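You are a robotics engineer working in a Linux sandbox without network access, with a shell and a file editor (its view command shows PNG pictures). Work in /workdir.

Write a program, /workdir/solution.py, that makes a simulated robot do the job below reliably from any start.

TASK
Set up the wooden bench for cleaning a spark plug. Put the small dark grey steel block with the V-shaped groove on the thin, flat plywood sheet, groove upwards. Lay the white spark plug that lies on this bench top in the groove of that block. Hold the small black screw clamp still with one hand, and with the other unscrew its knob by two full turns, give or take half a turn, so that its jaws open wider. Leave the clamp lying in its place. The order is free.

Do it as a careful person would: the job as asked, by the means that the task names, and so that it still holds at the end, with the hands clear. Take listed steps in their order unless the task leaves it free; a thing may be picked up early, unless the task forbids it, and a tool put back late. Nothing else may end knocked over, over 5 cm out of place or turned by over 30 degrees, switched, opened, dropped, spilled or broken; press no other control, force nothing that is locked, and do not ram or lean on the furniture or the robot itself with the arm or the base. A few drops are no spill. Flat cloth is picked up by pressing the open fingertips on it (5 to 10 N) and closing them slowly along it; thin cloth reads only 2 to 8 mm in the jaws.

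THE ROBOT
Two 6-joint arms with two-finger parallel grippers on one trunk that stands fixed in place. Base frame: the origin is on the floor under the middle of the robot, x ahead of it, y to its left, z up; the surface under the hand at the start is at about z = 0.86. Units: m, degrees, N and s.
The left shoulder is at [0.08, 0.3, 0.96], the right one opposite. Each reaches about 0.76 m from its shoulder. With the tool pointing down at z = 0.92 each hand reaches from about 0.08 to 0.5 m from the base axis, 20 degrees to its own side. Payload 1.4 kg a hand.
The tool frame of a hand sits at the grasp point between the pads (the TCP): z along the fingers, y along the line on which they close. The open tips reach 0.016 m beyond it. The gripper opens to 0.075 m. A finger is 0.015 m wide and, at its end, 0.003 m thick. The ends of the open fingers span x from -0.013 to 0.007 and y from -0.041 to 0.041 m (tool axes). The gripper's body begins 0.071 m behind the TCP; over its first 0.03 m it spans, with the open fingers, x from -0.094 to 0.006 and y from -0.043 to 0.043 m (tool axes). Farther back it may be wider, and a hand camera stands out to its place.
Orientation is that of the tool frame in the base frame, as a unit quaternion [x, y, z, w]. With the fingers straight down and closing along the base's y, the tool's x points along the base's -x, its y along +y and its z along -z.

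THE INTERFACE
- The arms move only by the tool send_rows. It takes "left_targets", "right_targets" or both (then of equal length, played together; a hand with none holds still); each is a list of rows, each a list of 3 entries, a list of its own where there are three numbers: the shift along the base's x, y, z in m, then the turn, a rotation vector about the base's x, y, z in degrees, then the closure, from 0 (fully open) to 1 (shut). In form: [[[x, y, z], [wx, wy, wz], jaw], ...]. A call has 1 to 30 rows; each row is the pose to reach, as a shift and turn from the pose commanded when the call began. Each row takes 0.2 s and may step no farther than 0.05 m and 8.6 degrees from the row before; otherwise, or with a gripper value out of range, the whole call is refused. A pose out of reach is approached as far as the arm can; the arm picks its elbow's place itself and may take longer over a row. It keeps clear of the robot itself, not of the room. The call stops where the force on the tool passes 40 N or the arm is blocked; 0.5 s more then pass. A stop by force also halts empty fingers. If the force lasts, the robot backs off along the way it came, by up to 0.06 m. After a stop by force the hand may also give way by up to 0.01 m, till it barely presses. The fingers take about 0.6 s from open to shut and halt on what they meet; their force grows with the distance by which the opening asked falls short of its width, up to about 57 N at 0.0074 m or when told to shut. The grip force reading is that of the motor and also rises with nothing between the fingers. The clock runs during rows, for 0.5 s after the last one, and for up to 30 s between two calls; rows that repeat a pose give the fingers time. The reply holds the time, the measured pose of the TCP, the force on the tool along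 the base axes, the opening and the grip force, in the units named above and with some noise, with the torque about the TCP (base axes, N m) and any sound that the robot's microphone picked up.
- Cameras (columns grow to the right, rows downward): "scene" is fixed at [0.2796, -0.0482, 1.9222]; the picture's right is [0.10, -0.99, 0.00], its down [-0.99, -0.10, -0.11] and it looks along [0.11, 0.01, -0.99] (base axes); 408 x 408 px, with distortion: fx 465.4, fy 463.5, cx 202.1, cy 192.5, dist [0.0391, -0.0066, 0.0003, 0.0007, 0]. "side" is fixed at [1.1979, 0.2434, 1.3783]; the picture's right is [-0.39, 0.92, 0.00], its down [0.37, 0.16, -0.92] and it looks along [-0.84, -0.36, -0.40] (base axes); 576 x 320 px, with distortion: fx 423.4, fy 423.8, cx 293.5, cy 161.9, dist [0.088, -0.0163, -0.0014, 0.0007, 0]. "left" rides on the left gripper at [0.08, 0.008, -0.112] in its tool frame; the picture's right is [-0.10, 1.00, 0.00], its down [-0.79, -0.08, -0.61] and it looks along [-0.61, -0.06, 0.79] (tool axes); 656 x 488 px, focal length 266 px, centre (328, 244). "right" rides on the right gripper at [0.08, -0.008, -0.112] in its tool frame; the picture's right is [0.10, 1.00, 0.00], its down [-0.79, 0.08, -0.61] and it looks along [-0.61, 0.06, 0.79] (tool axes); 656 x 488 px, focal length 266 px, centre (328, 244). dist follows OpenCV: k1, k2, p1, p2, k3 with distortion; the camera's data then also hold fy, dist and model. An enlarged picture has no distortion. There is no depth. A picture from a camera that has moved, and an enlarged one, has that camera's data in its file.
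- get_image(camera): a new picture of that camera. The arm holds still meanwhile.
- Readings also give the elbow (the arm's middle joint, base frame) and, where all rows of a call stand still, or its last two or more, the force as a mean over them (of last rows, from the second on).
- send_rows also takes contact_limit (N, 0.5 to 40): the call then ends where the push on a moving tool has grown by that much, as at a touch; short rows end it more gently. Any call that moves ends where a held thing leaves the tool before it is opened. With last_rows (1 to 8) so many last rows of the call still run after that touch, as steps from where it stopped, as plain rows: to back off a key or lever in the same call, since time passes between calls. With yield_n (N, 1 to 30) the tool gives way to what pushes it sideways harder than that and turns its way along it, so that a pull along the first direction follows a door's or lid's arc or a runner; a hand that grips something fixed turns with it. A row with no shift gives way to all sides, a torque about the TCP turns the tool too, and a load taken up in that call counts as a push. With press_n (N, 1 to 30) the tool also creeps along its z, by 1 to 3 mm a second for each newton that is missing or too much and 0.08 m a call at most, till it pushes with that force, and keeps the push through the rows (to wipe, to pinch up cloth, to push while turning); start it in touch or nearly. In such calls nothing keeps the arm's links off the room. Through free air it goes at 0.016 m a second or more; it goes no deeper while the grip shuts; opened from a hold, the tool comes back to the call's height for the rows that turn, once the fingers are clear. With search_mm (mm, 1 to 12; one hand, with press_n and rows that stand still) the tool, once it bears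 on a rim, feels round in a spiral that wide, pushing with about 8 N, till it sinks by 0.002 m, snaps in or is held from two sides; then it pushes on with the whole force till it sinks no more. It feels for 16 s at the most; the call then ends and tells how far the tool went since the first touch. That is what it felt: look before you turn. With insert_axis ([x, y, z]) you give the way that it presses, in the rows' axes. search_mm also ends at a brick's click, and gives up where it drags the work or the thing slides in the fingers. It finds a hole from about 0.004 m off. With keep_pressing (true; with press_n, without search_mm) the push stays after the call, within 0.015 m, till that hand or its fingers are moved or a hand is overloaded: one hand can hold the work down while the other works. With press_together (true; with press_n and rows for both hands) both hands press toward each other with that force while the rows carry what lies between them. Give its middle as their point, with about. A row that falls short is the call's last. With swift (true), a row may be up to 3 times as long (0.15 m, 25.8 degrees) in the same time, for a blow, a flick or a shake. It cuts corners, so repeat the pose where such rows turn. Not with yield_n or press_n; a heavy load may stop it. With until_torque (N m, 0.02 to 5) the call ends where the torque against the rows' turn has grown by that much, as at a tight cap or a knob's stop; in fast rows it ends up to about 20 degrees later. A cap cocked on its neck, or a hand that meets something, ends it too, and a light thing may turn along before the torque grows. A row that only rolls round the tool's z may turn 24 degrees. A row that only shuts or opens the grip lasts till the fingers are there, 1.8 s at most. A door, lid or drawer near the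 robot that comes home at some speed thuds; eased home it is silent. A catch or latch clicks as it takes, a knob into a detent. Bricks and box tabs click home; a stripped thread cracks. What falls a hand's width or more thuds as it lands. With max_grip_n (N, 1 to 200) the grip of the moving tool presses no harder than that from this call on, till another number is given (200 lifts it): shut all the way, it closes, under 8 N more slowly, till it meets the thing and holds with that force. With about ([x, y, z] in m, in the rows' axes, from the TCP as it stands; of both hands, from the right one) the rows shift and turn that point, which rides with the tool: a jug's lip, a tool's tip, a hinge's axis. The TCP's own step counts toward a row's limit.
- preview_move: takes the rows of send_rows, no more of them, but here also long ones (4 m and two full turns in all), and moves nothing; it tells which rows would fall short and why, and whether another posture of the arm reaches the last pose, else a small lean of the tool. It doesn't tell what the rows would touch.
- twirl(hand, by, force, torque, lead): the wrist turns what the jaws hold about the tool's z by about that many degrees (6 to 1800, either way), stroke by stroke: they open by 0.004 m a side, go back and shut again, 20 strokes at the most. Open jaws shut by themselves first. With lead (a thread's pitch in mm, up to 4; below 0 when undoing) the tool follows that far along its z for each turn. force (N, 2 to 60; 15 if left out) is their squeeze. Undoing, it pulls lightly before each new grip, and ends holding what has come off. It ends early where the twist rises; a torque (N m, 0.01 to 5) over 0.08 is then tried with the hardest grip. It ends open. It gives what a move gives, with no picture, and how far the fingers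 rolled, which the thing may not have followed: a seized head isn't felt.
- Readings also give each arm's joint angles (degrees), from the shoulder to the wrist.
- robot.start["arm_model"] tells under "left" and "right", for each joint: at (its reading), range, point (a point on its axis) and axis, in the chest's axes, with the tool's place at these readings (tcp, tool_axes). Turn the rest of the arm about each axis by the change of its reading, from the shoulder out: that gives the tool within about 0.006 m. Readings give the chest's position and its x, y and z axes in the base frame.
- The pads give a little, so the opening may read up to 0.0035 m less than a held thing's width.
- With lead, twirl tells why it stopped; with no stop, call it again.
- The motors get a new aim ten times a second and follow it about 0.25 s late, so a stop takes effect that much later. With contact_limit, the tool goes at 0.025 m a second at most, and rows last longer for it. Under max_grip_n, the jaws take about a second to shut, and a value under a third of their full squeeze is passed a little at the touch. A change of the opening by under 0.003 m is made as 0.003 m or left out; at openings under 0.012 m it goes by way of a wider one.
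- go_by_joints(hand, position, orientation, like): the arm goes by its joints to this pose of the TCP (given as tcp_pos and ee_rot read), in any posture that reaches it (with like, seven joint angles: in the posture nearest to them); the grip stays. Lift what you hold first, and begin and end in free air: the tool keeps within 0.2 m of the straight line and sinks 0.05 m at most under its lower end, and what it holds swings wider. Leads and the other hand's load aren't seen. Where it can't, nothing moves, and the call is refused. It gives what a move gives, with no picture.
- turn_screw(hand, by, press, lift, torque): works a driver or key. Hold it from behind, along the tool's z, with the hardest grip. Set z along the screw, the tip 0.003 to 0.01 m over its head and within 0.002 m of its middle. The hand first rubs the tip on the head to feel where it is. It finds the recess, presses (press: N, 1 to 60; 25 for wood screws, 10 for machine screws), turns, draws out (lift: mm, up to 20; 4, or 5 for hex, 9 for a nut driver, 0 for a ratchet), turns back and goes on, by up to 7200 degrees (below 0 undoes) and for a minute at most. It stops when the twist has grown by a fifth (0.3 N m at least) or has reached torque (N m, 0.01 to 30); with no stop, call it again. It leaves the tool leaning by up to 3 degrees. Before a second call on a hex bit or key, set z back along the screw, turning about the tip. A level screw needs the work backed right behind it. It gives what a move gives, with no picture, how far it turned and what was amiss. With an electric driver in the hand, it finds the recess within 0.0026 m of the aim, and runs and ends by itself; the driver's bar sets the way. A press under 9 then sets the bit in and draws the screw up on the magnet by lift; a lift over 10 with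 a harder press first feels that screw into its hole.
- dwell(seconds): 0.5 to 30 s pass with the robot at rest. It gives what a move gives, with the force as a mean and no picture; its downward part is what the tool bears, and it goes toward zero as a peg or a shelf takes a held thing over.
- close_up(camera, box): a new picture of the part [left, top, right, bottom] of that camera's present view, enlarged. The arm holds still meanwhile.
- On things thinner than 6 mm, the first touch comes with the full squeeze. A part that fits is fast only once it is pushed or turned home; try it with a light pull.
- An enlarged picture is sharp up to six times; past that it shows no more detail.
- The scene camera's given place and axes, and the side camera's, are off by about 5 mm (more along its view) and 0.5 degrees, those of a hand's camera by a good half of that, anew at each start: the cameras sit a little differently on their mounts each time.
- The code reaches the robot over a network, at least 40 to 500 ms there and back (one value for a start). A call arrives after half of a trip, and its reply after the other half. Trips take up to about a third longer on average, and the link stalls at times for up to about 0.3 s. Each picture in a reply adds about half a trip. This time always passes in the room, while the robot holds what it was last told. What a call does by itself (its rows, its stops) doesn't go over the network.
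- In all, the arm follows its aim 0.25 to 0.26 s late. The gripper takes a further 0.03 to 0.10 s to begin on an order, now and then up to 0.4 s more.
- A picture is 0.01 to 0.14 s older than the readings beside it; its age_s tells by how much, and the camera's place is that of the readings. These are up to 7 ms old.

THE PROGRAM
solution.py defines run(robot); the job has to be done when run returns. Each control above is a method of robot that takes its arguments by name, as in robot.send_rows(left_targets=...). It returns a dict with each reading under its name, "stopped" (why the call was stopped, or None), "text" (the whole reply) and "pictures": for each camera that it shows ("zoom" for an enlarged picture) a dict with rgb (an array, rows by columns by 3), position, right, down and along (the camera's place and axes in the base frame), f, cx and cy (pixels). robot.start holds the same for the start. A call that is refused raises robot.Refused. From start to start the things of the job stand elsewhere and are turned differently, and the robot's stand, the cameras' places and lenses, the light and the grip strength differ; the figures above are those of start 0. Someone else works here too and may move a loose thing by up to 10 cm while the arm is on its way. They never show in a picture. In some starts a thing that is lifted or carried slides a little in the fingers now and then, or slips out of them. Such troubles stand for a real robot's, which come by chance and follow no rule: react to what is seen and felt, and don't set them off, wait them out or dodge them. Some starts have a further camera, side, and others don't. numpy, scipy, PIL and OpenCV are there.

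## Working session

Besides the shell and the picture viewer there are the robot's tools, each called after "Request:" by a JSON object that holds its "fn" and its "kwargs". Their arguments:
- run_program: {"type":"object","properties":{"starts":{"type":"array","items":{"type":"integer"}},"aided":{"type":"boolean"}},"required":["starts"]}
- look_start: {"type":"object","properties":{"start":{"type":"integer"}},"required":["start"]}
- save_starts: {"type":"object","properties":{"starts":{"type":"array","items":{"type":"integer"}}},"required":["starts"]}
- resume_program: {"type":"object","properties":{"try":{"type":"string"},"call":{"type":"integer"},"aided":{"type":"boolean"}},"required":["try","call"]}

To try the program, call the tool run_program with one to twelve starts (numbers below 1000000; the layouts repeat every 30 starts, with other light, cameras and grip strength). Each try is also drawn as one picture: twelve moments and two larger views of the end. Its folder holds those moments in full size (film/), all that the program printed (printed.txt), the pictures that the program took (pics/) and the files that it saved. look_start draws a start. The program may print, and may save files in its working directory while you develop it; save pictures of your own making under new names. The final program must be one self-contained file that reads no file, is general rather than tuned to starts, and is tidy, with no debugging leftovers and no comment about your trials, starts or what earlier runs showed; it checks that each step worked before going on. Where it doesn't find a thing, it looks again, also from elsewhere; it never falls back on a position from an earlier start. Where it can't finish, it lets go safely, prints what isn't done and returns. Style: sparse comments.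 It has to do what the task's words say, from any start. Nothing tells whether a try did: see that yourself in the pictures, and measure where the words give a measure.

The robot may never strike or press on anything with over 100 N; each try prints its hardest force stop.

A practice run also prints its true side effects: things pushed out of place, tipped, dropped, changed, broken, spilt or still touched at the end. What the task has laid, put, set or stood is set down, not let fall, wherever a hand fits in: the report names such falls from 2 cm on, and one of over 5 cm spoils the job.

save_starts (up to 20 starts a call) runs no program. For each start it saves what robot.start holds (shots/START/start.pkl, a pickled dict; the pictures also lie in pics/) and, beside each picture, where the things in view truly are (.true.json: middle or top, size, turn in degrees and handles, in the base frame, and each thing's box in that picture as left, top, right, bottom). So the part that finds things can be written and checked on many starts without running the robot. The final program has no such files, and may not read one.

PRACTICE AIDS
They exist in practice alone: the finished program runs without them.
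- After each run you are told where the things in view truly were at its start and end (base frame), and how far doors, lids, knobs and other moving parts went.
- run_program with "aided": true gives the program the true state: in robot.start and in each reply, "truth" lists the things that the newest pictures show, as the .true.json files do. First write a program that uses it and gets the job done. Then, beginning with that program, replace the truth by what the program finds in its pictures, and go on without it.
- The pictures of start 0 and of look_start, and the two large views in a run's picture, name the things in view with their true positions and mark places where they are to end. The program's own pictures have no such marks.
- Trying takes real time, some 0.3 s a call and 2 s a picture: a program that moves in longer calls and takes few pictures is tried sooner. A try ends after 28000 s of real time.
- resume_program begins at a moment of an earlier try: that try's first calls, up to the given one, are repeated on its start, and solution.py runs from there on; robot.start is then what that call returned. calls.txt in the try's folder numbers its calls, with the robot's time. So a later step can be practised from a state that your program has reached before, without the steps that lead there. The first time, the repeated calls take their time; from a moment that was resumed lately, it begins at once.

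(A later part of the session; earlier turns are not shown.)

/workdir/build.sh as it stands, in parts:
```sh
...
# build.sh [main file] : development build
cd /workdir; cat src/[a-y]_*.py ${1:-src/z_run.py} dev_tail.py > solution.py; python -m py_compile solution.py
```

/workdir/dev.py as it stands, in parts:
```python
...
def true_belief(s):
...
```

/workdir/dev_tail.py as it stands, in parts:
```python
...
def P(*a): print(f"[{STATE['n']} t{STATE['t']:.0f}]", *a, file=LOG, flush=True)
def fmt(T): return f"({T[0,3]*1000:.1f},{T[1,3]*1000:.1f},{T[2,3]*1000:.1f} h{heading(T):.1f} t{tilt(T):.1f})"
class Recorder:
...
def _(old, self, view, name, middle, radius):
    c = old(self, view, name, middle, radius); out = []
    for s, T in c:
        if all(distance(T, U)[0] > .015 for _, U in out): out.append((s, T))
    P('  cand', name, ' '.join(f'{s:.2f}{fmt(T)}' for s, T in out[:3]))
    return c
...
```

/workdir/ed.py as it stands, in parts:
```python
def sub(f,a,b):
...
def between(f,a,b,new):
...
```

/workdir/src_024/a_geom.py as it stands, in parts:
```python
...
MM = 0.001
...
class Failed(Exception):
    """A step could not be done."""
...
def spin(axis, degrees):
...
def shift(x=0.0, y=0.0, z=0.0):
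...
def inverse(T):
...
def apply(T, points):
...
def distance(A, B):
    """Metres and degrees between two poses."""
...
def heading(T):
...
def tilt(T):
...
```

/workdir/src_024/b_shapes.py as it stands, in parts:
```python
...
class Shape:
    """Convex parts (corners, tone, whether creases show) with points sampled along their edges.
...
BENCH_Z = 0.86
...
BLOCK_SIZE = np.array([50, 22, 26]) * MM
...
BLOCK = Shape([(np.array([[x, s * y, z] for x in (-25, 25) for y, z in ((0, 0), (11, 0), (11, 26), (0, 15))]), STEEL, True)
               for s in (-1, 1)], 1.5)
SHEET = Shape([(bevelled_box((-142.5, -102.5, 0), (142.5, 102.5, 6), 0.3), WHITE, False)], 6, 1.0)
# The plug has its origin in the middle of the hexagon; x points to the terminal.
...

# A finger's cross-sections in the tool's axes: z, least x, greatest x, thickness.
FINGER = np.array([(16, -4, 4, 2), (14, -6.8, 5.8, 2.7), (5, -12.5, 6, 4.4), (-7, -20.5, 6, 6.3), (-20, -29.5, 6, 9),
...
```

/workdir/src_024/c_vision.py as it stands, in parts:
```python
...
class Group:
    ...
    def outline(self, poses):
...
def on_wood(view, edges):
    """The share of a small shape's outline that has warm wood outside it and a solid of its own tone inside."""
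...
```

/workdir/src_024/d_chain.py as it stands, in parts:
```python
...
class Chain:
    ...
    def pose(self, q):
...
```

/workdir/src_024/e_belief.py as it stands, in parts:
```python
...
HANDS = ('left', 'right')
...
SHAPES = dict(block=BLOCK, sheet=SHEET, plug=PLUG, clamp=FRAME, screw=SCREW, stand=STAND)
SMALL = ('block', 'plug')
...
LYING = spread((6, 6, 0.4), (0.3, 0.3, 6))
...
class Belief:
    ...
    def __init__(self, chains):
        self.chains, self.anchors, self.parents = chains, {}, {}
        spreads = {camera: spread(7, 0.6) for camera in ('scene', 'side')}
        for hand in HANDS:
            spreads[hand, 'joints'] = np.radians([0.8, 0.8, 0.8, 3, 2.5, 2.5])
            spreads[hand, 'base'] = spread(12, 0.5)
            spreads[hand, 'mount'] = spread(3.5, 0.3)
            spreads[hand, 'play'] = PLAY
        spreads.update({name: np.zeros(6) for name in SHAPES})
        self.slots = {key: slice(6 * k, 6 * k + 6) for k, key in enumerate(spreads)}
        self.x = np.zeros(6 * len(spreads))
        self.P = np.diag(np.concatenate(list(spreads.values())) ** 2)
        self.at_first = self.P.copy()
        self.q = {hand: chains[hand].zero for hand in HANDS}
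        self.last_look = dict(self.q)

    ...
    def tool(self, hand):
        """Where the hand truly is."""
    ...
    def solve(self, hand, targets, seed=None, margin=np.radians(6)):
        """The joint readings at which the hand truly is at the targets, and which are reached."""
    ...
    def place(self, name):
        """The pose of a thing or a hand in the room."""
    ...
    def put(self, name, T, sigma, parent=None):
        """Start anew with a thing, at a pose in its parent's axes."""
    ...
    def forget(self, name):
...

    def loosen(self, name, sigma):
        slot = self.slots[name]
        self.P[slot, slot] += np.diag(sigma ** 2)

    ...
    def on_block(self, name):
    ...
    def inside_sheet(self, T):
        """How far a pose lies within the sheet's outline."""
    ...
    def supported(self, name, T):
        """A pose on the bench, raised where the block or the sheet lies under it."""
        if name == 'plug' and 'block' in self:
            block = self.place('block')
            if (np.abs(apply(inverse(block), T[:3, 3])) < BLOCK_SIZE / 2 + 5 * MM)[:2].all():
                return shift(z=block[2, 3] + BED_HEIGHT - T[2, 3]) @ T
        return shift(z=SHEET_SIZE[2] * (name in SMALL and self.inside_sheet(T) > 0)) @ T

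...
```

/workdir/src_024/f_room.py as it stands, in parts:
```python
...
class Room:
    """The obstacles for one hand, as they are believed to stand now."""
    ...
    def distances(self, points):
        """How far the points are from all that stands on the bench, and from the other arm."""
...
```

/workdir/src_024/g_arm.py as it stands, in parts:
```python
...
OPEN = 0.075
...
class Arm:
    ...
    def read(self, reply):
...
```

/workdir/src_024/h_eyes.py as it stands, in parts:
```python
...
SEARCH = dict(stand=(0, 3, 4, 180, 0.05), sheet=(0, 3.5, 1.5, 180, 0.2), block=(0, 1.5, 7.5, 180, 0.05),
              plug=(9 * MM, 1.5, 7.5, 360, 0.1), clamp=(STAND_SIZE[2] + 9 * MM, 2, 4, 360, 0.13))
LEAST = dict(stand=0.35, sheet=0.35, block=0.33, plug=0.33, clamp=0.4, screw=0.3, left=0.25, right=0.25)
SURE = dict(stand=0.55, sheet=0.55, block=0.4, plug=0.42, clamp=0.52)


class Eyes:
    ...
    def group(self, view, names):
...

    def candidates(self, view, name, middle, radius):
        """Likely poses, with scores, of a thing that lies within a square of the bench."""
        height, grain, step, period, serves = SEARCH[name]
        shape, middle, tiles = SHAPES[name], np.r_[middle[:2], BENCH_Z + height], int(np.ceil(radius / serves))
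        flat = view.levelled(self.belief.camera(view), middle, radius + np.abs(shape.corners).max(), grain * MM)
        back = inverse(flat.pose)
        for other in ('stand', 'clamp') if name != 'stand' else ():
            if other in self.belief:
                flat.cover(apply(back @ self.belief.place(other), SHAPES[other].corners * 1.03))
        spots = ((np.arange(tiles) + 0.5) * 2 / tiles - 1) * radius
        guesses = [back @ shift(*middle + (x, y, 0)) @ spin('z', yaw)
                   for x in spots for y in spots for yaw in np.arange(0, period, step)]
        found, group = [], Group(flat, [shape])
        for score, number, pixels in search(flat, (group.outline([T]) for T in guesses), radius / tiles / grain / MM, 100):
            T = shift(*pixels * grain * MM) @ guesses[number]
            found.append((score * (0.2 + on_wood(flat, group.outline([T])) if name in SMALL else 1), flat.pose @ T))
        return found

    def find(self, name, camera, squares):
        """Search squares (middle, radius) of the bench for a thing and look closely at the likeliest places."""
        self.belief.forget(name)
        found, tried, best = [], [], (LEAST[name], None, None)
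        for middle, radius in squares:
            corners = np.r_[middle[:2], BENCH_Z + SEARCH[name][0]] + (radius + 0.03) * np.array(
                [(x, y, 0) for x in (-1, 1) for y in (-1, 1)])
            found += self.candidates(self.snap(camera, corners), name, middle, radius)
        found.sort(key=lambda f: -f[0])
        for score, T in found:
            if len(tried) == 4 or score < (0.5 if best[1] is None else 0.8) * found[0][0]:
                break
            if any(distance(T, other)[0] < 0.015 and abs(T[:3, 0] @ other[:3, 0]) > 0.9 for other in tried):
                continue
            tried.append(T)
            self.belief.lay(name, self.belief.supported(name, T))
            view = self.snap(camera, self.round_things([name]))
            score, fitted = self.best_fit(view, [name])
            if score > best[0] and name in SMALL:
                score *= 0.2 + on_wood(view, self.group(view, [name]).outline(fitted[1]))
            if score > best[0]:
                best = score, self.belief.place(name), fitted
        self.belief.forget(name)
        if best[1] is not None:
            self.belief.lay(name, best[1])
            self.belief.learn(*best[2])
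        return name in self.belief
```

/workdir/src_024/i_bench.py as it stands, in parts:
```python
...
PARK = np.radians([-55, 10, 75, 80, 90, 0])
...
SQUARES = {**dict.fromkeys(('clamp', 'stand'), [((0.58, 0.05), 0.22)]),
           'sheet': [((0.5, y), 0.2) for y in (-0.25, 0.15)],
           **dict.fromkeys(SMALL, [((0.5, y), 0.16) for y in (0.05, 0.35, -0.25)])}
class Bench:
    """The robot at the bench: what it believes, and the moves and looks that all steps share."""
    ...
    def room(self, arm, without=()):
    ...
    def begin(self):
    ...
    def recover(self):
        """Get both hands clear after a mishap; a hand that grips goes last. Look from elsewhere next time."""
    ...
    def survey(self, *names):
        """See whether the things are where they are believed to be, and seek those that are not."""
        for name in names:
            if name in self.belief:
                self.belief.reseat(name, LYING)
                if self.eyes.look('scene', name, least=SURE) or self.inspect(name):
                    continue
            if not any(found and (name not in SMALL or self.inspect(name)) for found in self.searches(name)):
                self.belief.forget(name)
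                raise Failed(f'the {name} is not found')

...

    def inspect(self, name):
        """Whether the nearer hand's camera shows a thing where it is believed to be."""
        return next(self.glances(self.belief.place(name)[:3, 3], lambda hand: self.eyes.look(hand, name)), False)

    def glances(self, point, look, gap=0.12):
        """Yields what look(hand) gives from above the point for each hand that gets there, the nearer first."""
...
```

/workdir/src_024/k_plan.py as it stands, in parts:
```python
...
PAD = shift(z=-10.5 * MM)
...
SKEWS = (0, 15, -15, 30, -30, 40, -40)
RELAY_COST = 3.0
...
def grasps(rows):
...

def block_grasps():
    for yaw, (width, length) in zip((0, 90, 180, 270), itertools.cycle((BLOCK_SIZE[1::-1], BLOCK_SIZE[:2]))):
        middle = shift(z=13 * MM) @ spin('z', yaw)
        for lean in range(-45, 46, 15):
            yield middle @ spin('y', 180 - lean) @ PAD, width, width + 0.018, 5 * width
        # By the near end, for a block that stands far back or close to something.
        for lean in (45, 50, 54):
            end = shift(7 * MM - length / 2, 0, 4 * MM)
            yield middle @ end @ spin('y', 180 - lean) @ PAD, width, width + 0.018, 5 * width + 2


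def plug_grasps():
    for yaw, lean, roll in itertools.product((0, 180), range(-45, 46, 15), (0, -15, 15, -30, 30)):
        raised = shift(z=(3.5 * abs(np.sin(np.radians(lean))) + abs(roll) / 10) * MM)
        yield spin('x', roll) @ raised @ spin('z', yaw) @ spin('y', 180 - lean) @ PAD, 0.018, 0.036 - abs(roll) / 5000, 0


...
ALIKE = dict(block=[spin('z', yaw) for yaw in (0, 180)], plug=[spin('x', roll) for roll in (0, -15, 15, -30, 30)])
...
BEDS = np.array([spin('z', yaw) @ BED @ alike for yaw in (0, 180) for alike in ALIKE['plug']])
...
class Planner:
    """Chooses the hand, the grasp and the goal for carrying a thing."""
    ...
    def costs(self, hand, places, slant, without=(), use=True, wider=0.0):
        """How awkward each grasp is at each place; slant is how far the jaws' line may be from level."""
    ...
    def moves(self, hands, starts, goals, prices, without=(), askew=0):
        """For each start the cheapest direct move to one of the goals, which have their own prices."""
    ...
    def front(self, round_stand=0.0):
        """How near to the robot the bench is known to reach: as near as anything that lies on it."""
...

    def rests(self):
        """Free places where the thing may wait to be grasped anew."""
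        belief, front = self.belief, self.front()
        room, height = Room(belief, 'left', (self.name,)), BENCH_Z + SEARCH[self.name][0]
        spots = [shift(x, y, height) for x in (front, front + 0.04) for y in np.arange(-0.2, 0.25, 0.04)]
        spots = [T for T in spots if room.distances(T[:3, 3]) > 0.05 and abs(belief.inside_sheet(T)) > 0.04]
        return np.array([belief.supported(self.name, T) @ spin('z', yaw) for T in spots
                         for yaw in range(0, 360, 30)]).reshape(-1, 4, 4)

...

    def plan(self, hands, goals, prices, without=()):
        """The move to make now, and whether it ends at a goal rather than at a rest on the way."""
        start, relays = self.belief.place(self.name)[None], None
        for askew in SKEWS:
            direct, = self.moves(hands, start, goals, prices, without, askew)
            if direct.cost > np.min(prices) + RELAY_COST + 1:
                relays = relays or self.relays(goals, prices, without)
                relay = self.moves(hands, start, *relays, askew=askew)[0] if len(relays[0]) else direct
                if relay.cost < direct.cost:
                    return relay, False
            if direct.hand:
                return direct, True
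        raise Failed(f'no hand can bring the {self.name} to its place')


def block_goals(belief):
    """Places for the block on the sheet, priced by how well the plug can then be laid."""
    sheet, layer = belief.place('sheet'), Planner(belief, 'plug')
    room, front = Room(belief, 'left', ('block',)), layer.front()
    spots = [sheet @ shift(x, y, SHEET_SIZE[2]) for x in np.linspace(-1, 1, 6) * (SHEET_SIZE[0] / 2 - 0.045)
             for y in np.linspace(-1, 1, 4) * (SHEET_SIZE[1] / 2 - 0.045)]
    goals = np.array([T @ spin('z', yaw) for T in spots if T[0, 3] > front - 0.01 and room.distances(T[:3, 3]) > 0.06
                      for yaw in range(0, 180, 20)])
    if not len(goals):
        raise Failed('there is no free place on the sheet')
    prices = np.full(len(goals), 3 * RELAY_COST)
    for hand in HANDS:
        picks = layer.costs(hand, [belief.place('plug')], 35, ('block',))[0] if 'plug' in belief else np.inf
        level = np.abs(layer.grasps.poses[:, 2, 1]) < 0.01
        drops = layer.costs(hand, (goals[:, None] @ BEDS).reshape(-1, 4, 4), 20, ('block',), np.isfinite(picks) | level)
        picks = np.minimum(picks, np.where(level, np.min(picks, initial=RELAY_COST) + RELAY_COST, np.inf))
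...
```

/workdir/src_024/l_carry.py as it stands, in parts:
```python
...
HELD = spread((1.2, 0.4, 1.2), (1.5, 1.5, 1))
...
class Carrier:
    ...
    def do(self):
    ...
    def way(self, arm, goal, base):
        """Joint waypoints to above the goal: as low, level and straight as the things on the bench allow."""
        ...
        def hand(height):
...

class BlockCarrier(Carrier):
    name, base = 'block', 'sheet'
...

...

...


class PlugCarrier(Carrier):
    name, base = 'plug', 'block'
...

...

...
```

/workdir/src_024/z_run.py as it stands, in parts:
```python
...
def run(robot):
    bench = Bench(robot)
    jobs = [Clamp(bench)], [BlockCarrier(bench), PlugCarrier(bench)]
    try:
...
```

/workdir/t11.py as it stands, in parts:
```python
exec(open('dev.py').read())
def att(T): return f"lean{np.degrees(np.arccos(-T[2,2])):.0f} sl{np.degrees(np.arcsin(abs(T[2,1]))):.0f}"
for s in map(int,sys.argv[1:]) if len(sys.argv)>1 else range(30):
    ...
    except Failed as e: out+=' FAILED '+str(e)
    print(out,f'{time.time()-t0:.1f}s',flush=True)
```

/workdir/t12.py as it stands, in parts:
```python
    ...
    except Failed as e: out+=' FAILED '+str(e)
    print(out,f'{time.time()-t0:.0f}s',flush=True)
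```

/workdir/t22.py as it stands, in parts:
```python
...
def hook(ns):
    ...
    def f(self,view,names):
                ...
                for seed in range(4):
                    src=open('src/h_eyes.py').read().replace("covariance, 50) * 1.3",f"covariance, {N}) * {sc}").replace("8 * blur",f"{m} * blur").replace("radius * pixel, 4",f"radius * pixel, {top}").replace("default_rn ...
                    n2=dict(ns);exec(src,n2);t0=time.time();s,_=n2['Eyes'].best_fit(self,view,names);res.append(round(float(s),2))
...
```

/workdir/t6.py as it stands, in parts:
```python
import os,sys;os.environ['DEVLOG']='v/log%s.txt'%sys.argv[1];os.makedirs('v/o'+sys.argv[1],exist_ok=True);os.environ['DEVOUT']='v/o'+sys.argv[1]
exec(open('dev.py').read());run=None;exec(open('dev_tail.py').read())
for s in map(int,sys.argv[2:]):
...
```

```bash
cd /workdir; cat > p1.py <<'E'
from ed import *
sub('src/b_shapes.py','''SHEET = Shape(''','''# How the block may come to rest on the bench: upright, on its side, on its end or upside down.
STANCES = [shift(z=height * MM) @ spin(axis, degrees) @ shift(z=-13 * MM)
           for height, axis, degrees in ((13, 'x', 0), (11, 'x', 90), (25, 'y', 90), (13, 'x', 180))]
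SHEET = Shape(''')
between('src/k_plan.py','def block_grasps():','def plug_grasps','''def block_grasps():
    middle = shift(z=13 * MM)
    for yaw, (width, length) in zip((0, 90, 180, 270), itertools.cycle((BLOCK_SIZE[1::-1], BLOCK_SIZE[:2]))):
        for lean in range(-135, 136, 15):
            yield middle @ spin('z', yaw) @ spin('y', 180 - lean) @ PAD, width, width + 0.018, 25 * width
        # By the near end, for a block that stands far back or close to something.
        for lean in (45, 50, 54):
            end = spin('z', yaw) @ shift(7 * MM - length / 2, 0, 4 * MM)
            yield middle @ end @ spin('y', 180 - lean) @ PAD, width, width + 0.018, 25 * width + 2
    # Between foot and rims, for a block that has toppled.
    for side, lean in itertools.product((90, -90), range(0, 360, 15)):
        yield middle @ spin('x', side) @ spin('y', lean) @ PAD, BLOCK_SIZE[2], BLOCK_SIZE[2] + 0.018, 1


''')
E
python p1.py; cat > t31.py <<'E'
exec(open('dev.py').read())
rng=np.random.default_rng(1)
def att(T): return f"lean{np.degrees(np.arccos(-T[2,2])):.0f} sl{np.degrees(np.arcsin(abs(T[2,1]))):.0f}"
def rests(pl,stance,ys,xs,step):
    B=pl.belief;front=pl.front();room=Room(B,'left',('block',))
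    spots=[shift(front+x,y,BENCH_Z) for x in xs for y in ys]
    spots=[T for T in spots if room.distances(T[:3,3])>.05 and abs(B.inside_sheet(T))>.04]
    return np.array([B.supported('block',T)@spin('z',yaw)@stance for T in spots for yaw in range(0,360,step)])
k=int(sys.argv[1])
for s in range(0,30,int(sys.argv[2])):
    st,P,B=true_belief(s);t0=time.time()
    p=P['block'][:3,3]+rng.uniform()*(P['sheet'][:3,3]-P['block'][:3,3]);p[2]=BENCH_Z
    B.put('block',B.supported('block',shift(*p))@spin('z',rng.uniform(0,360))@STANCES[k],LYING)
    pl=Planner(B,'block');ys=np.arange(-.36,.37,.04)
    goals=rests(pl,STANCES[1 if k==3 else 0],ys,(0,.04),30)
    m,=pl.moves(HANDS,B.place('block')[None],goals,0)
    R=rests(pl,STANCES[k],ys,(0,.04),30);on=np.array([x.cost for x in pl.moves(HANDS,R,goals,0)]);good=np.isfinite(on)
    r=pl.moves(HANDS,B.place('block')[None],R[good],on[good]+3)[0] if good.any() else None
    print(s,(p*1000).round()[:2],'front %.3f'%pl.front(),'direct %.1f'%m.cost,'good',good.sum(),len(R),'relay',r and (round(r.cost,1),r.hand,None if r.goal is None else (r.goal[:2,3]*1000).round()),f'{time.time()-t0:.1f}s',flush=True)
E
python t31.py 1 2
```

```text
0 [ 489. -126.] front 0.429 direct inf good 44 228 relay (np.float64(14.5), 'right', array([ 435., -309.])) 1.5s
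2 [532.  21.] front 0.537 direct inf good 13 216 relay (np.float64(16.5), 'left', array([543., 211.])) 1.0s
4 [473.  49.] front 0.467 direct inf good 31 228 relay (np.float64(16.0), 'left', array([514., 349.])) 1.4s
6 [ 592. -180.] front 0.544 direct inf good 6 120 relay (np.float64(16.0), 'right', array([ 590., -251.])) 0.6s
8 [544. -74.] front 0.520 direct inf good 11 168 relay (np.float64(15.7), 'right', array([ 520., -147.])) 0.9s
10 [ 505. -240.] front 0.439 direct inf good 35 228 relay (np.float64(14.4), 'right', array([ 486., -251.])) 1.5s
12 [548. -95.] front 0.549 direct inf good 18 204 relay (np.float64(17.1), 'right', array([ 595., -349.])) 0.9s
14 [472. -92.] front 0.464 direct inf good 29 204 relay (np.float64(15.4), 'right', array([ 510., -291.])) 1.3s
16 [526.  54.] front 0.488 direct inf good 30 240 relay (np.float64(16.9), 'left', array([488., 107.])) 1.3s
18 [453.   8.] front 0.440 direct inf good 37 216 relay (np.float64(15.4), 'right', array([ 487., -309.])) 1.4s
20 [ 497. -235.] front 0.477 direct inf good 32 240 relay (inf, None, None) 1.3s
22 [505. -48.] front 0.451 direct inf good 40 240 relay (np.float64(15.0), 'right', array([ 451., -227.])) 1.7s
24 [ 540. -178.] front 0.520 direct inf good 18 192 relay (np.float64(15.8), 'right', array([ 527., -269.])) 1.1s
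26 [436. -63.] front 0.424 direct inf good 47 252 relay (np.float64(14.5), 'right', array([ 424., -227.])) 1.7s
28 [438. -20.] front 0.440 direct inf good 33 180 relay (np.float64(14.6), 'right', array([ 487., -309.])) 1.3s
```

```bash
cd /workdir; sed -e 's/^    m,=pl.moves/    goals=(goals[:,None]@np.array([shift(z=.0055)@spin("x",a) for a in (-30,30)] if k!=2 else [shift(z=.0125)@spin("y",a) for a in (-30,30)])).reshape(-1,4,4)\n    m,=pl.moves/' t31.py > t32.py; python t32.py 1 2 & python t31.py 2 3 > v/o2.txt; wait; cat v/o2.txt; python t31.py 3 3; python t32.py 2 3
```

```text
0 [ 489. -126.] front 0.429 direct 3.8 good 127 228 relay (np.float64(8.9), 'right', array([ 429., -267.])) 1.8s
2 [532.  21.] front 0.537 direct 5.9 good 86 216 relay (np.float64(10.6), 'left', array([543., 211.])) 1.3s
4 [473.  49.] front 0.467 direct inf good 115 228 relay (np.float64(10.0), 'left', array([514., 349.])) 1.9s
6 [ 592. -180.] front 0.544 direct inf good 43 120 relay (np.float64(10.1), 'right', array([ 590., -251.])) 0.7s
8 [544. -74.] front 0.520 direct inf good 68 168 relay (np.float64(9.7), 'right', array([ 520., -187.])) 1.1s
10 [ 505. -240.] front 0.439 direct inf good 125 228 relay (np.float64(8.9), 'right', array([446., -91.])) 1.6s
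12 [548. -95.] front 0.549 direct 4.1 good 79 204 relay (np.float64(10.5), 'right', array([ 602., -280.])) 1.0s
14 [472. -92.] front 0.464 direct inf good 101 204 relay (np.float64(9.0), 'right', array([470., -51.])) 1.4s
16 [526.  54.] front 0.488 direct inf good 118 240 relay (np.float64(10.6), 'left', array([488., 147.])) 1.5s
18 [453.   8.] front 0.440 direct inf good 117 216 relay (np.float64(9.7), 'left', array([440., 267.])) 1.6s
20 [ 497. -235.] front 0.477 direct inf good 111 240 relay (np.float64(10.0), 'right', array([ 477., -133.])) 1.6s
22 [505. -48.] front 0.451 direct 3.8 good 129 240 relay (np.float64(9.6), 'right', array([ 451., -227.])) 1.9s
24 [ 540. -178.] front 0.520 direct 3.8 good 81 192 relay (np.float64(9.5), 'right', array([ 533., -280.])) 1.1s
26 [436. -63.] front 0.424 direct inf good 142 252 relay (np.float64(9.1), 'right', array([ 424., -227.])) 1.9s
28 [438. -20.] front 0.440 direct 3.8 good 96 180 relay (np.float64(8.9), 'left', array([440., 333.])) 1.4s
0 [ 489. -126.] front 0.429 direct inf good 42 228 relay (np.float64(9.1), 'right', array([ 435., -309.])) 1.5s
3 [487. 120.] front 0.455 direct inf good 16 120 relay (np.float64(12.5), 'right', array([ 462., -349.])) 0.9s
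6 [519. -55.] front 0.530 direct inf good 6 96 relay (np.float64(9.9), 'right', array([ 577., -269.])) 0.7s
9 [ 484. -158.] front 0.446 direct inf good 42 252 relay (np.float64(8.7), 'right', array([ 453., -269.])) 2.0s
12 [ 573. -153.] front 0.549 direct inf good 20 204 relay (inf, None, None) 1.0s
15 [ 546. -231.] front 0.479 direct inf good 27 228 relay (np.float64(9.0), 'right', array([ 526., -251.])) 1.3s
18 [465. -33.] front 0.462 direct 7.5 good 39 252 relay (np.float64(9.0), 'right', array([ 508., -349.])) 1.6s
21 [510. -41.] front 0.460 direct inf good 37 264 relay (np.float64(9.0), 'right', array([ 460., -227.])) 1.6s
24 [434. 101.] front 0.445 direct inf good 35 204 relay (np.float64(8.8), 'left', array([456.,  33.])) 1.4s
27 [437. -28.] front 0.437 direct inf good 39 228 relay (np.float64(8.9), 'right', array([ 484., -171.])) 1.7s
0 [ 489. -126.] front 0.429 direct inf good 0 228 relay None 0.5s
3 [487. 120.] front 0.455 direct inf good 0 120 relay None 0.3s
6 [519. -55.] front 0.519 direct inf good 0 144 relay None 0.4s
9 [ 484. -158.] front 0.446 direct inf good 0 252 relay None 0.6s
12 [ 573. -153.] front 0.549 direct inf good 0 204 relay None 0.4s
15 [ 546. -231.] front 0.479 direct inf good 0 228 relay None 0.5s
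18 [465. -33.] front 0.465 direct inf good 0 240 relay None 0.6s
21 [510. -41.] front 0.460 direct inf good 0 264 relay None 0.5s
24 [434. 101.] front 0.434 direct inf good 0 228 relay None 0.6s
27 [437. -28.] front 0.437 direct inf good 0 228 relay None 0.5s
0 [ 489. -126.] front 0.429 direct inf good 119 228 relay (np.float64(6.9), 'right', array([429., -53.])) 1.6s
3 [487. 120.] front 0.455 direct inf good 61 120 relay (np.float64(8.1), 'left', array([455.,  53.])) 0.9s
6 [519. -55.] front 0.530 direct 2.8 good 37 96 relay (np.float64(7.8), 'right', array([ 583., -280.])) 0.7s
9 [ 484. -158.] front 0.446 direct 2.4 good 129 252 relay (np.float64(6.7), 'right', array([ 499., -280.])) 1.9s
12 [ 573. -153.] front 0.549 direct inf good 73 204 relay (inf, None, None) 1.0s
15 [ 546. -231.] front 0.479 direct 2.5 good 102 228 relay (np.float64(6.8), 'right', array([490., -74.])) 1.6s
18 [465. -33.] front 0.462 direct 2.4 good 124 252 relay (np.float64(7.5), 'right', array([ 462., -227.])) 2.1s
21 [510. -41.] front 0.460 direct 2.3 good 127 264 relay (np.float64(7.3), 'left', array([513., 280.])) 2.1s
24 [434. 101.] front 0.445 direct 2.3 good 108 204 relay (np.float64(6.6), 'left', array([456.,  73.])) 1.8s
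27 [437. -28.] front 0.437 direct 2.4 good 121 228 relay (np.float64(7.4), 'left', array([449.,  73.])) 2.0s
```

```bash
cd /workdir; cp src_024/*.py src/; cat > p1.py <<'E'
from ed import *
# shapes
sub('src/b_shapes.py','''# A finger's cross-sections''','''
def stance(axis, degrees):
    """The block turned about its middle and set on the ground."""
    T = spin(axis, degrees) @ shift(z=-BLOCK_SIZE[2] / 2)
    return shift(z=-apply(T, BLOCK.corners)[:, 2].min()) @ T


# The block rests upright, on a side, on an end or upside down. Tipped back, it settles nearer to upright.
STANCES, TIPPED = ([stance(axis, degrees - back * np.sign(degrees)) for axis, degrees in
                    (('x', 0), ('x', 90), ('x', -90), ('y', 90), ('y', -90), ('x', 180))] for back in (0, 60))


def which_stance(T):
    return np.argmax([S[2, :3] @ T[2, :3] for S in STANCES])


# A finger's cross-sections''')
# belief
sub('src/e_belief.py',"self.chains, self.anchors, self.parents = chains, {}, {}","self.chains, self.anchors, self.parents, self.dropped = chains, {}, {}, {}")
sub('src/e_belief.py','''    def loosen(self, name, sigma):''','''    def drop(self, name):
        """A thing has fallen or rocked to rest near where it was."""
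        self.dropped[name] = self.place(name)[:2, 3]
        self.forget(name)

    def stances(self, name):
        return STANCES if name == 'block' and name in self.dropped else STANCES[:1]

    def loosen(self, name, sigma):''')
sub('src/e_belief.py','''        if name == 'plug' and 'block' in self:
''','''        if name == 'plug' and 'block' in self and not which_stance(self.place('block')):
''')
# eyes
sub('src/h_eyes.py','''        guesses = [back @ shift(*middle + (x, y, 0)) @ spin('z', yaw)
                   for x in spots for y in spots for yaw in np.arange(0, period, step)]
''','''        guesses = [back @ shift(*middle + (x, y, 0)) @ spin('z', yaw) @ S for x in spots for y in spots
                   for yaw in np.arange(0, period, step) for S in self.belief.stances(name)]
''')
sub('src/h_eyes.py','''            found.append((score * (0.2 + on_wood(flat, group.outline([T])) if name in SMALL else 1), flat.pose @ T))
''','''            found.append((score * self.likelihood(name, group, T, flat.pose @ T), flat.pose @ T))
''')
sub('src/h_eyes.py','''    def candidates(self,''','''    def likelihood(self, name, group, seen, place):
        """A weight for a small thing that is seen at a pose: it lies on wood, and not beyond the bench's edge."""
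        if name not in SMALL:
            return 1
        beyond = 'stand' in self.belief and place[0, 3] < self.belief.place('stand')[0, 3] - STAND_TO_EDGE
        return (0.2 + on_wood(group.view, group.outline([seen]))) * (0.6 if beyond else 1)

    def candidates(self,''')
sub('src/h_eyes.py','''clamp=0.52)
''','''clamp=0.52)
STAND_TO_EDGE = 0.2
''')
sub('src/h_eyes.py','''            if len(tried) == 4 or score < (0.5 if best[1] is None else 0.8) * found[0][0]:
                break
            if any(distance(T, other)[0] < 0.015 and abs(T[:3, 0] @ other[:3, 0]) > 0.9 for other in tried):
                continue
''','''            if len(tried) == 3 + stances or score < (0.8 if best[1] is not None and stances == 1 else 0.5) * found[0][0]:
                break
            if any(distance(T, other)[0] < 0.015 and min(abs(T[:3, 0] @ other[:3, 0]), T[:3, 2] @ other[:3, 2]) > 0.9
                   for other in tried):
                continue
''')
sub('src/h_eyes.py',"found, tried, best = [], [], (LEAST[name], None, None)","found, tried, best, stances = [], [], (LEAST[name], None, None), len(self.belief.stances(name))")
sub('src/h_eyes.py','''            if score > best[0] and name in SMALL:
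                score *= 0.2 + on_wood(view, self.group(view, [name]).outline(fitted[1]))
''','''            if score > LEAST[name]:
                score *= self.likelihood(name, self.group(view, [name]), fitted[1][0], T)
''')
# bench
between('src/i_bench.py',"            if not any(found and (name not in SMALL","    def inspect(",'''            if not any(found and self.confirm(name) for found in self.searches(name)):
                self.belief.forget(name)
                raise Failed(f'the {name} is not found')

    def searches(self, name):
        """Search for a thing with the fixed cameras, then with the hands'; yields whether each search found it."""
        areas = [SQUARES[name]]
        if name == 'stand' and 'clamp' in self.belief:
            areas = [[(self.belief.place('clamp')[:2, 3], 0.05)]]
        if name == 'block' and name in self.belief.dropped:
            areas.insert(0, [(self.belief.dropped[name], 0.07)])
        for squares in areas:
            for camera in self.eyes.fixed:
                yield self.eyes.find(name, camera, squares)
            for square in squares:
                yield from self.glances((*square[0], BENCH_Z), lambda hand: self.eyes.find(name, hand, [square]), 0.2)

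    def confirm(self, name):
        """Whether a small thing that was found is also seen from near by, and which way up it rests."""
        if len(self.belief.stances(name)) == 1:
            return name not in SMALL or self.inspect(name)
        middle = apply(self.belief.place(name), SHAPES[name].corners.mean(0))
        return next(self.glances(middle, lambda hand: self.eyes.find(name, hand, [(middle, 0.03)])), False)

''')
# plan
between('src/k_plan.py','def block_grasps():','def plug_grasps','''def block_grasps():
    middle, around = shift(z=BLOCK_SIZE[2] / 2), range(0, 360, 15)
    for yaw, (width, length) in zip((0, 90, 180, 270), itertools.cycle((BLOCK_SIZE[1::-1], BLOCK_SIZE[:2]))):
        # Held by its ends, the block is more apt to topple if it slips.
        for angle in around:
            yield middle @ spin('z', yaw) @ spin('y', angle) @ PAD, width, width + 0.018, 25 * width
        # By the near end, for a block that stands far back or close to something.
        for lean in (45, 50, 54):
            end = spin('z', yaw) @ shift(7 * MM - length / 2, 0, 4 * MM)
            yield middle @ end @ spin('y', 180 - lean) @ PAD, width, width + 0.018, 25 * width + 2
    # Between foot and rims, for a block that has toppled.
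    for side, angle in itertools.product((90, -90), around):
        yield middle @ spin('x', side) @ spin('y', angle) @ PAD, BLOCK_SIZE[2], BLOCK_SIZE[2] + 0.018, 1


''')
between('src/k_plan.py','    def rests(self):','    def plan(self','''    def rests(self, stances):
        """Free places where the thing may wait to be grasped anew, in what its stance gives among the stances."""
        belief, front, S = self.belief, self.front(), stances[which_stance(self.belief.place(self.name))]
        room, height = Room(belief, 'left', (self.name,)), BENCH_Z + SEARCH[self.name][0]
        spots = [shift(x, y, height) for x in (front, front + 0.04) for y in np.arange(-0.28, 0.25, 0.04)]
        spots = [T for T in spots if room.distances(T[:3, 3]) > 0.05 and abs(belief.inside_sheet(T)) > 0.04]
        return np.array([belief.supported(self.name, T) @ spin('z', yaw) @ S for T in spots
                         for yaw in range(0, 360, 30)]).reshape(-1, 4, 4)

    def alike(self, poses):
        return (poses[:, None] @ ALIKE[self.name]).reshape(-1, 4, 4)

    def relays(self, goals, prices, without):
        """The rests from which a goal can be reached, and their prices."""
        rests = self.rests(STANCES)
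        onward = np.array([move.cost for move in self.moves(HANDS, rests, goals, prices, without)]) + RELAY_COST
        good = np.isfinite(onward)
        return self.alike(rests[good]), np.repeat(onward[good], len(ALIKE[self.name]))

''')
sub('src/k_plan.py','''        start, relays = self.belief.place(self.name)[None], None
''','''        if not len(goals):
            raise Failed(f'there is no free place for the {self.name}')
        start, relays = self.belief.place(self.name)[None], None
''')
# carry
sub('src/l_carry.py','''                belief.forget(name)
''','''                belief.drop(name)
''')
between('src/l_carry.py','class BlockCarrier','class PlugCarrier','''class BlockRighter(Carrier):
    name = 'block'
    words = 'the block is not seen with its groove upwards'

    def done(self):
        self.bench.survey('sheet', 'block')
        with suppress(Failed):
            self.bench.survey('plug')
        return not which_stance(self.belief.place('block'))

    def goals(self):
        return self.planner.alike(self.planner.rests(TIPPED)), 0

    def set_down(self, arm, place, base):
        super().set_down(arm, place, base)
        self.belief.drop('block')


class BlockCarrier(Carrier):
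    name, base = 'block', 'sheet'
    words = 'the block does not stand on the sheet'

    def done(self):
        block = self.belief.place('block')
        return tilt(block) < 10 and min(self.belief.inside_sheet(block @ pose(corner)) for corner in BLOCK.corners) > 3 * MM

    def goals(self):
        return block_goals(self.belief)


''')
sub('src/z_run.py',"[BlockCarrier(bench), PlugCarrier(bench)]","[BlockRighter(bench), BlockCarrier(bench), PlugCarrier(bench)]")
E
python p1.py
cat > topple_main.py <<'E'
exec_main = True
def attempt(bench, steps, tries):
    for left in range(tries, -1, -1):
        todo = list(steps)
        try:
            while todo and todo[0].done():
                todo.pop(0)
            if not (todo and left):
                break
            todo[0].do()
        except (Failed, np.linalg.LinAlgError) as trouble:
            print(f'Trouble: {trouble}.')
            bench.recover()
    return todo
class Toppler(BlockRighter):
    def __init__(self, bench, wish, seed):
        super().__init__(bench); self.wish = wish; self.seed = seed
    def done(self):
        super().done()
        k = which_stance(self.belief.place('block')); P('STANCE', k)
        return k in {1: (1, 2), 2: (3, 4), 3: (5,)}[self.wish]
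    def goals(self):
        k = which_stance(self.belief.place('block'))
        S = stance('y', 80) if self.wish == 2 else stance('x', 60) if k == 0 else stance('x', 165)
        g = self.planner.alike(self.planner.rests([S] * 6))
        return g, np.random.default_rng(self.seed).uniform(0, 4, len(g))
def run(robot):
    bench = Bench(robot)
    bench.begin()
    bench.survey('clamp', 'stand')
    seed = int(robot.start['pictures']['scene']['f'] * 1000) % 1000
    wish = WISH[seed % len(WISH)]
    print('wish', wish, attempt(bench, [Toppler(bench, wish, seed)], 5))
    P('TOPPLED')
    print([s.words for s in attempt(bench, [BlockRighter(bench), BlockCarrier(bench)], 6)])
WISH = [1]
E
python - <<'E'
from ed import *
sub('dev_tail.py',"""f"({T[0,3]*1000:.1f},{T[1,3]*1000:.1f},{T[2,3]*1000:.1f} h{heading(T):.1f} t{tilt(T):.1f})\"""","""f"({T[0,3]*1000:.1f},{T[1,3]*1000:.1f},{T[2,3]*1000:.1f} h{heading(T):.1f} t{tilt(T):.1f})" + (f's{which_stance(T)}' if which_stance(T) else '')""")
sub('dev_tail.py',"if all(distance(T, U)[0] > .015 for _, U in out): out.append((s, T))","if all(distance(T, U)[0] > .015 or which_stance(T) != which_stance(U) for _, U in out): out.append((s, T))")
sub('dev_tail.py',"for s, T in out[:3]","for s, T in out[:2 + len(self.belief.stances(name))]")
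E
cat > t33.py <<'E'
exec(open('dev.py').read())
rng=np.random.default_rng(1)
class FA:
    def __init__(s,B,h): s.B,s.hand,s.chain=B,h,B.chains[h];s.width=OPEN
    q=property(lambda s:s.B.q[s.hand]);tool=property(lambda s:s.B.tool(s.hand))
def att(T): return f"lean{np.degrees(np.arccos(-T[2,2])):.0f}"
k=int(sys.argv[1])
for s in range(0,30,int(sys.argv[2])):
    st,P,B=true_belief(s);t0=time.time()
    b=Bench.__new__(Bench);b.belief=B;b.eyes=None;b.arms={h:FA(B,h) for h in HANDS}
    for a,o in itertools.permutations(b.arms.values()): a.other=o;B.q[a.hand]=PARK
    p=P['block'][:3,3]+rng.uniform()*(P['sheet'][:3,3]-P['block'][:3,3]);p[2]=BENCH_Z
    B.put('block',B.supported('block',shift(*p))@spin('z',rng.uniform(0,360))@STANCES[k],LYING)
    out=f'{s}:'
    try:
      for n in range(6):
        T=B.place('block');kk=which_stance(T)
        c=(BlockRighter if kk else BlockCarrier)(b)
        if not kk and c.done(): out+=' DONE';break
        m,fin=c.planner.plan(HANDS,*c.goals());G=c.planner.grasps.poses[m.grasp];a=b.arms[m.hand]
        out+=f" | s{kk} {m.hand[0]} c{m.cost:.1f} w{c.planner.grasps.widths[m.grasp]*1000:.0f} a{m.askew} {att(T@G)}>{att(m.goal@G)}{'' if fin else ' REST'}"
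        T=T@spin('z',m.askew) if not kk else pose(T[:3,3],spin('z',m.askew)[:3,:3]@T[:3,:3])
        q,ok=B.solve(m.hand,shift(z=.038)@T@G,margin=.03);B.q[m.hand]=q[0];a.width=c.planner.grasps.widths[m.grasp]
        c.meant=inverse(G);B.put('block',c.meant,HELD,m.hand)
        w=c.way(a,m.goal,None);out+=f' dq{np.degrees(np.abs(np.diff(w,axis=0)).sum(0).max()):.0f}'
        B.q[m.hand]=PARK;a.width=OPEN
        S=STANCES[which_stance(m.goal)];lv=m.goal@inverse(S)
        B.put('block',B.supported('block',shift(*lv[:2,3],BENCH_Z))@spin('z',heading(lv))@S,LYING)
    except Failed as e: out+=' FAILED '+str(e)
    print(out,f'{time.time()-t0:.0f}s',flush=True)
E
(python t33.py 3 3 > v/o2.txt; python t33.py 5 4 >> v/o2.txt) & python t33.py 1 2; wait; cat v/o2.txt
```

```text
0: | s1 r c3.8 w50 a0 lean30>lean30 dq123 DONE 0s
2: | s1 r c5.8 w50 a0 lean45>lean15 dq69 DONE 2s
4: | s1 l c10.0 w26 a0 lean30>lean30 REST dq15 | s1 l c3.8 w50 a0 lean30>lean30 dq98 | s0 r c4.7 w22 a0 lean45>lean45 dq53 DONE 5s
6: | s1 r c10.1 w26 a0 lean30>lean30 REST dq68 | s1 r c4.1 w50 a0 lean30>lean30 dq103 DONE 2s
8: | s1 r c9.7 w26 a0 lean30>lean30 REST dq26 | s1 r c3.8 w50 a0 lean30>lean30 dq90 DONE 2s
10: | s1 r c8.9 w26 a0 lean15>lean15 REST dq22 | s1 l c3.7 w50 a0 lean30>lean30 dq61 | s0 r c10.1 w50 a0 lean30>lean30 dq46 DONE 6s
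12: | s1 r c4.1 w50 a0 lean30>lean30 dq110 DONE 1s
14: | s1 r c9.0 w26 a0 lean15>lean15 REST dq40 | s1 l c3.7 w50 a0 lean30>lean30 dq98 | s0 l c8.9 w22 a0 lean30>lean30 REST dq51 | s0 r c3.8 w22 a0 lean15>lean15 dq33 DONE 11s
16: | s1 l c10.6 w26 a0 lean30>lean30 REST dq26 | s1 l c3.8 w50 a0 lean30>lean30 dq91 | s0 r c8.5 w22 a0 lean30>lean30 dq34 DONE 4s
18: | s1 r c9.8 w26 a0 lean30>lean30 REST dq66 | s1 r c3.7 w50 a0 lean30>lean30 dq80 | s0 r c6.1 w50 a0 lean30>lean30 dq25 DONE 5s
20: | s1 r c10.0 w50 a0 lean15>lean15 REST dq64 | s1 l c4.1 w50 a0 lean45>lean15 dq128 | s0 l c8.9 w22 a0 lean30>lean30 REST dq58 | s0 r c3.9 w22 a0 lean15>lean15 dq56 DONE 11s
22: | s1 r c3.8 w50 a0 lean30>lean30 dq133 DONE 1s
24: | s1 r c3.8 w50 a0 lean30>lean30 dq69 DONE 0s
26: | s1 r c9.1 w26 a0 lean15>lean15 REST dq76 | s1 r c3.7 w50 a0 lean30>lean30 dq77 DONE 2s
28: | s1 r c3.8 w50 a0 lean30>lean30 dq123 DONE 0s
0: | s3 r c6.9 w22 a0 lean15>lean15 REST dq93 | s3 l c2.4 w22 a0 lean30>lean30 dq126 | s0 l c6.4 w22 a0 lean45>lean45 dq118 DONE 9s
3: | s3 r c10.0 w22 a15 lean45>lean45 REST FAILED there is no free way for the block 3s
6: | s3 r c2.8 w22 a0 lean30>lean30 dq157 DONE 1s
9: | s3 r c2.4 w22 a0 lean30>lean30 dq53 DONE 1s
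12: FAILED no hand can bring the block to its place 1s
15: | s3 r c2.5 w22 a0 lean30>lean30 dq103 | s0 r c4.6 w22 a0 lean30>lean30 dq70 DONE 3s
18: | s3 r c2.4 w22 a0 lean30>lean30 dq95 | s0 r c4.9 w22 a0 lean30>lean30 dq76 DONE 4s
21: | s3 l c2.3 w22 a0 lean30>lean30 dq60 | s0 l c4.2 w22 a0 lean30>lean30 dq95 DONE 5s
24: | s3 l c2.3 w22 a0 lean30>lean30 dq74 | s0 r c5.9 w22 a0 lean45>lean45 dq44 DONE 3s
27: | s3 l c2.4 w22 a0 lean30>lean30 dq123 | s0 l c7.3 w22 a0 lean45>lean45 dq98 DONE 9s
0: | s5 r c3.8 w50 a0 lean30>lean30 dq123 | s1 r c3.6 w50 a0 lean30>lean30 dq67 | s0 r c3.8 w22 a0 lean0>lean0 dq75 DONE 4s
4: | s5 r c3.9 w50 a0 lean45>lean15 dq54 | s1 r c3.7 w50 a0 lean30>lean30 dq73 DONE 1s
8: | s5 r c4.1 w50 a0 lean45>lean15 dq67 | s2 r c9.0 w26 a0 lean15>lean15 REST dq29 | s2 r c3.8 w50 a0 lean30>lean30 dq90 DONE 3s
12: | s5 r c9.2 w22 a0 lean30>lean30 REST dq63 | s5 r c4.1 w50 a0 lean30>lean30 dq104 FAILED no hand can bring the block to its place 3s
16: | s5 r c8.7 w22 a0 lean30>lean30 REST dq40 | s5 r c3.7 w50 a0 lean30>lean30 dq81 | s1 r c10.4 w50 a0 lean30>lean30 REST dq55 | s1 l c3.9 w50 a0 lean30>lean30 dq55 | s0 r c11.2 w50 a0 lean45>lean45 dq56 DONE 10s
20: | s5 r c8.2 w22 a0 lean15>lean15 REST dq17 | s5 r c3.9 w50 a0 lean30>lean30 dq96 | s1 l c9.6 w26 a0 lean30>lean30 REST dq62 | s1 l c3.7 w50 a0 lean30>lean30 dq76 | s0 r c4.4 w22 a0 lean30>lean30 dq47 DONE 7s
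24: | s5 r c3.8 w50 a0 lean30>lean30 dq111 | s1 r c9.0 w26 a0 lean15>lean15 REST dq24 | s1 r c3.7 w50 a0 lean30>lean30 dq84 DONE 2s
28: | s5 r c3.7 w50 a0 lean30>lean30 dq115 | s2 r c3.9 w50 a0 lean15>lean45 dq76 | s0 r c5.3 w50 a0 lean15>lean15 dq47 DONE 4s
```

```bash
cd /workdir; python - <<'E'
from ed import *
sub('src/k_plan.py',"        for askew in SKEWS:\n","        for askew in (0,) if which_stance(start[0]) else SKEWS:\n")
between('src/l_carry.py','''    def goals(self):
        return self.planner.alike''','    def set_down(self, arm, place, base):\n        super','''    def goals(self):
        goals = self.planner.alike(self.planner.rests(TIPPED))
        return goals, [5 * max(-self.belief.inside_sheet(T), 0) for T in goals]

''')
between('src/l_carry.py','''        return tilt(block) < 10 and min''','''    def goals(self):
        return block_goals''','''        if tilt(block) > 10 or min(self.belief.inside_sheet(block @ pose(corner)) for corner in BLOCK.corners) < 3 * MM:
            return False
        layer = Planner(self.belief, 'plug')
        return ('plug' in self.belief and self.belief.on_block('plug')
                or any(np.isfinite(layer.costs(hand, block @ BEDS, 20, ('block',))).any() for hand in HANDS))

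''')
E
sed -i 's/^WISH = .*/WISH = [1]/' topple_main.py; ./build.sh topple_main.py
```

```text
(no output)
```

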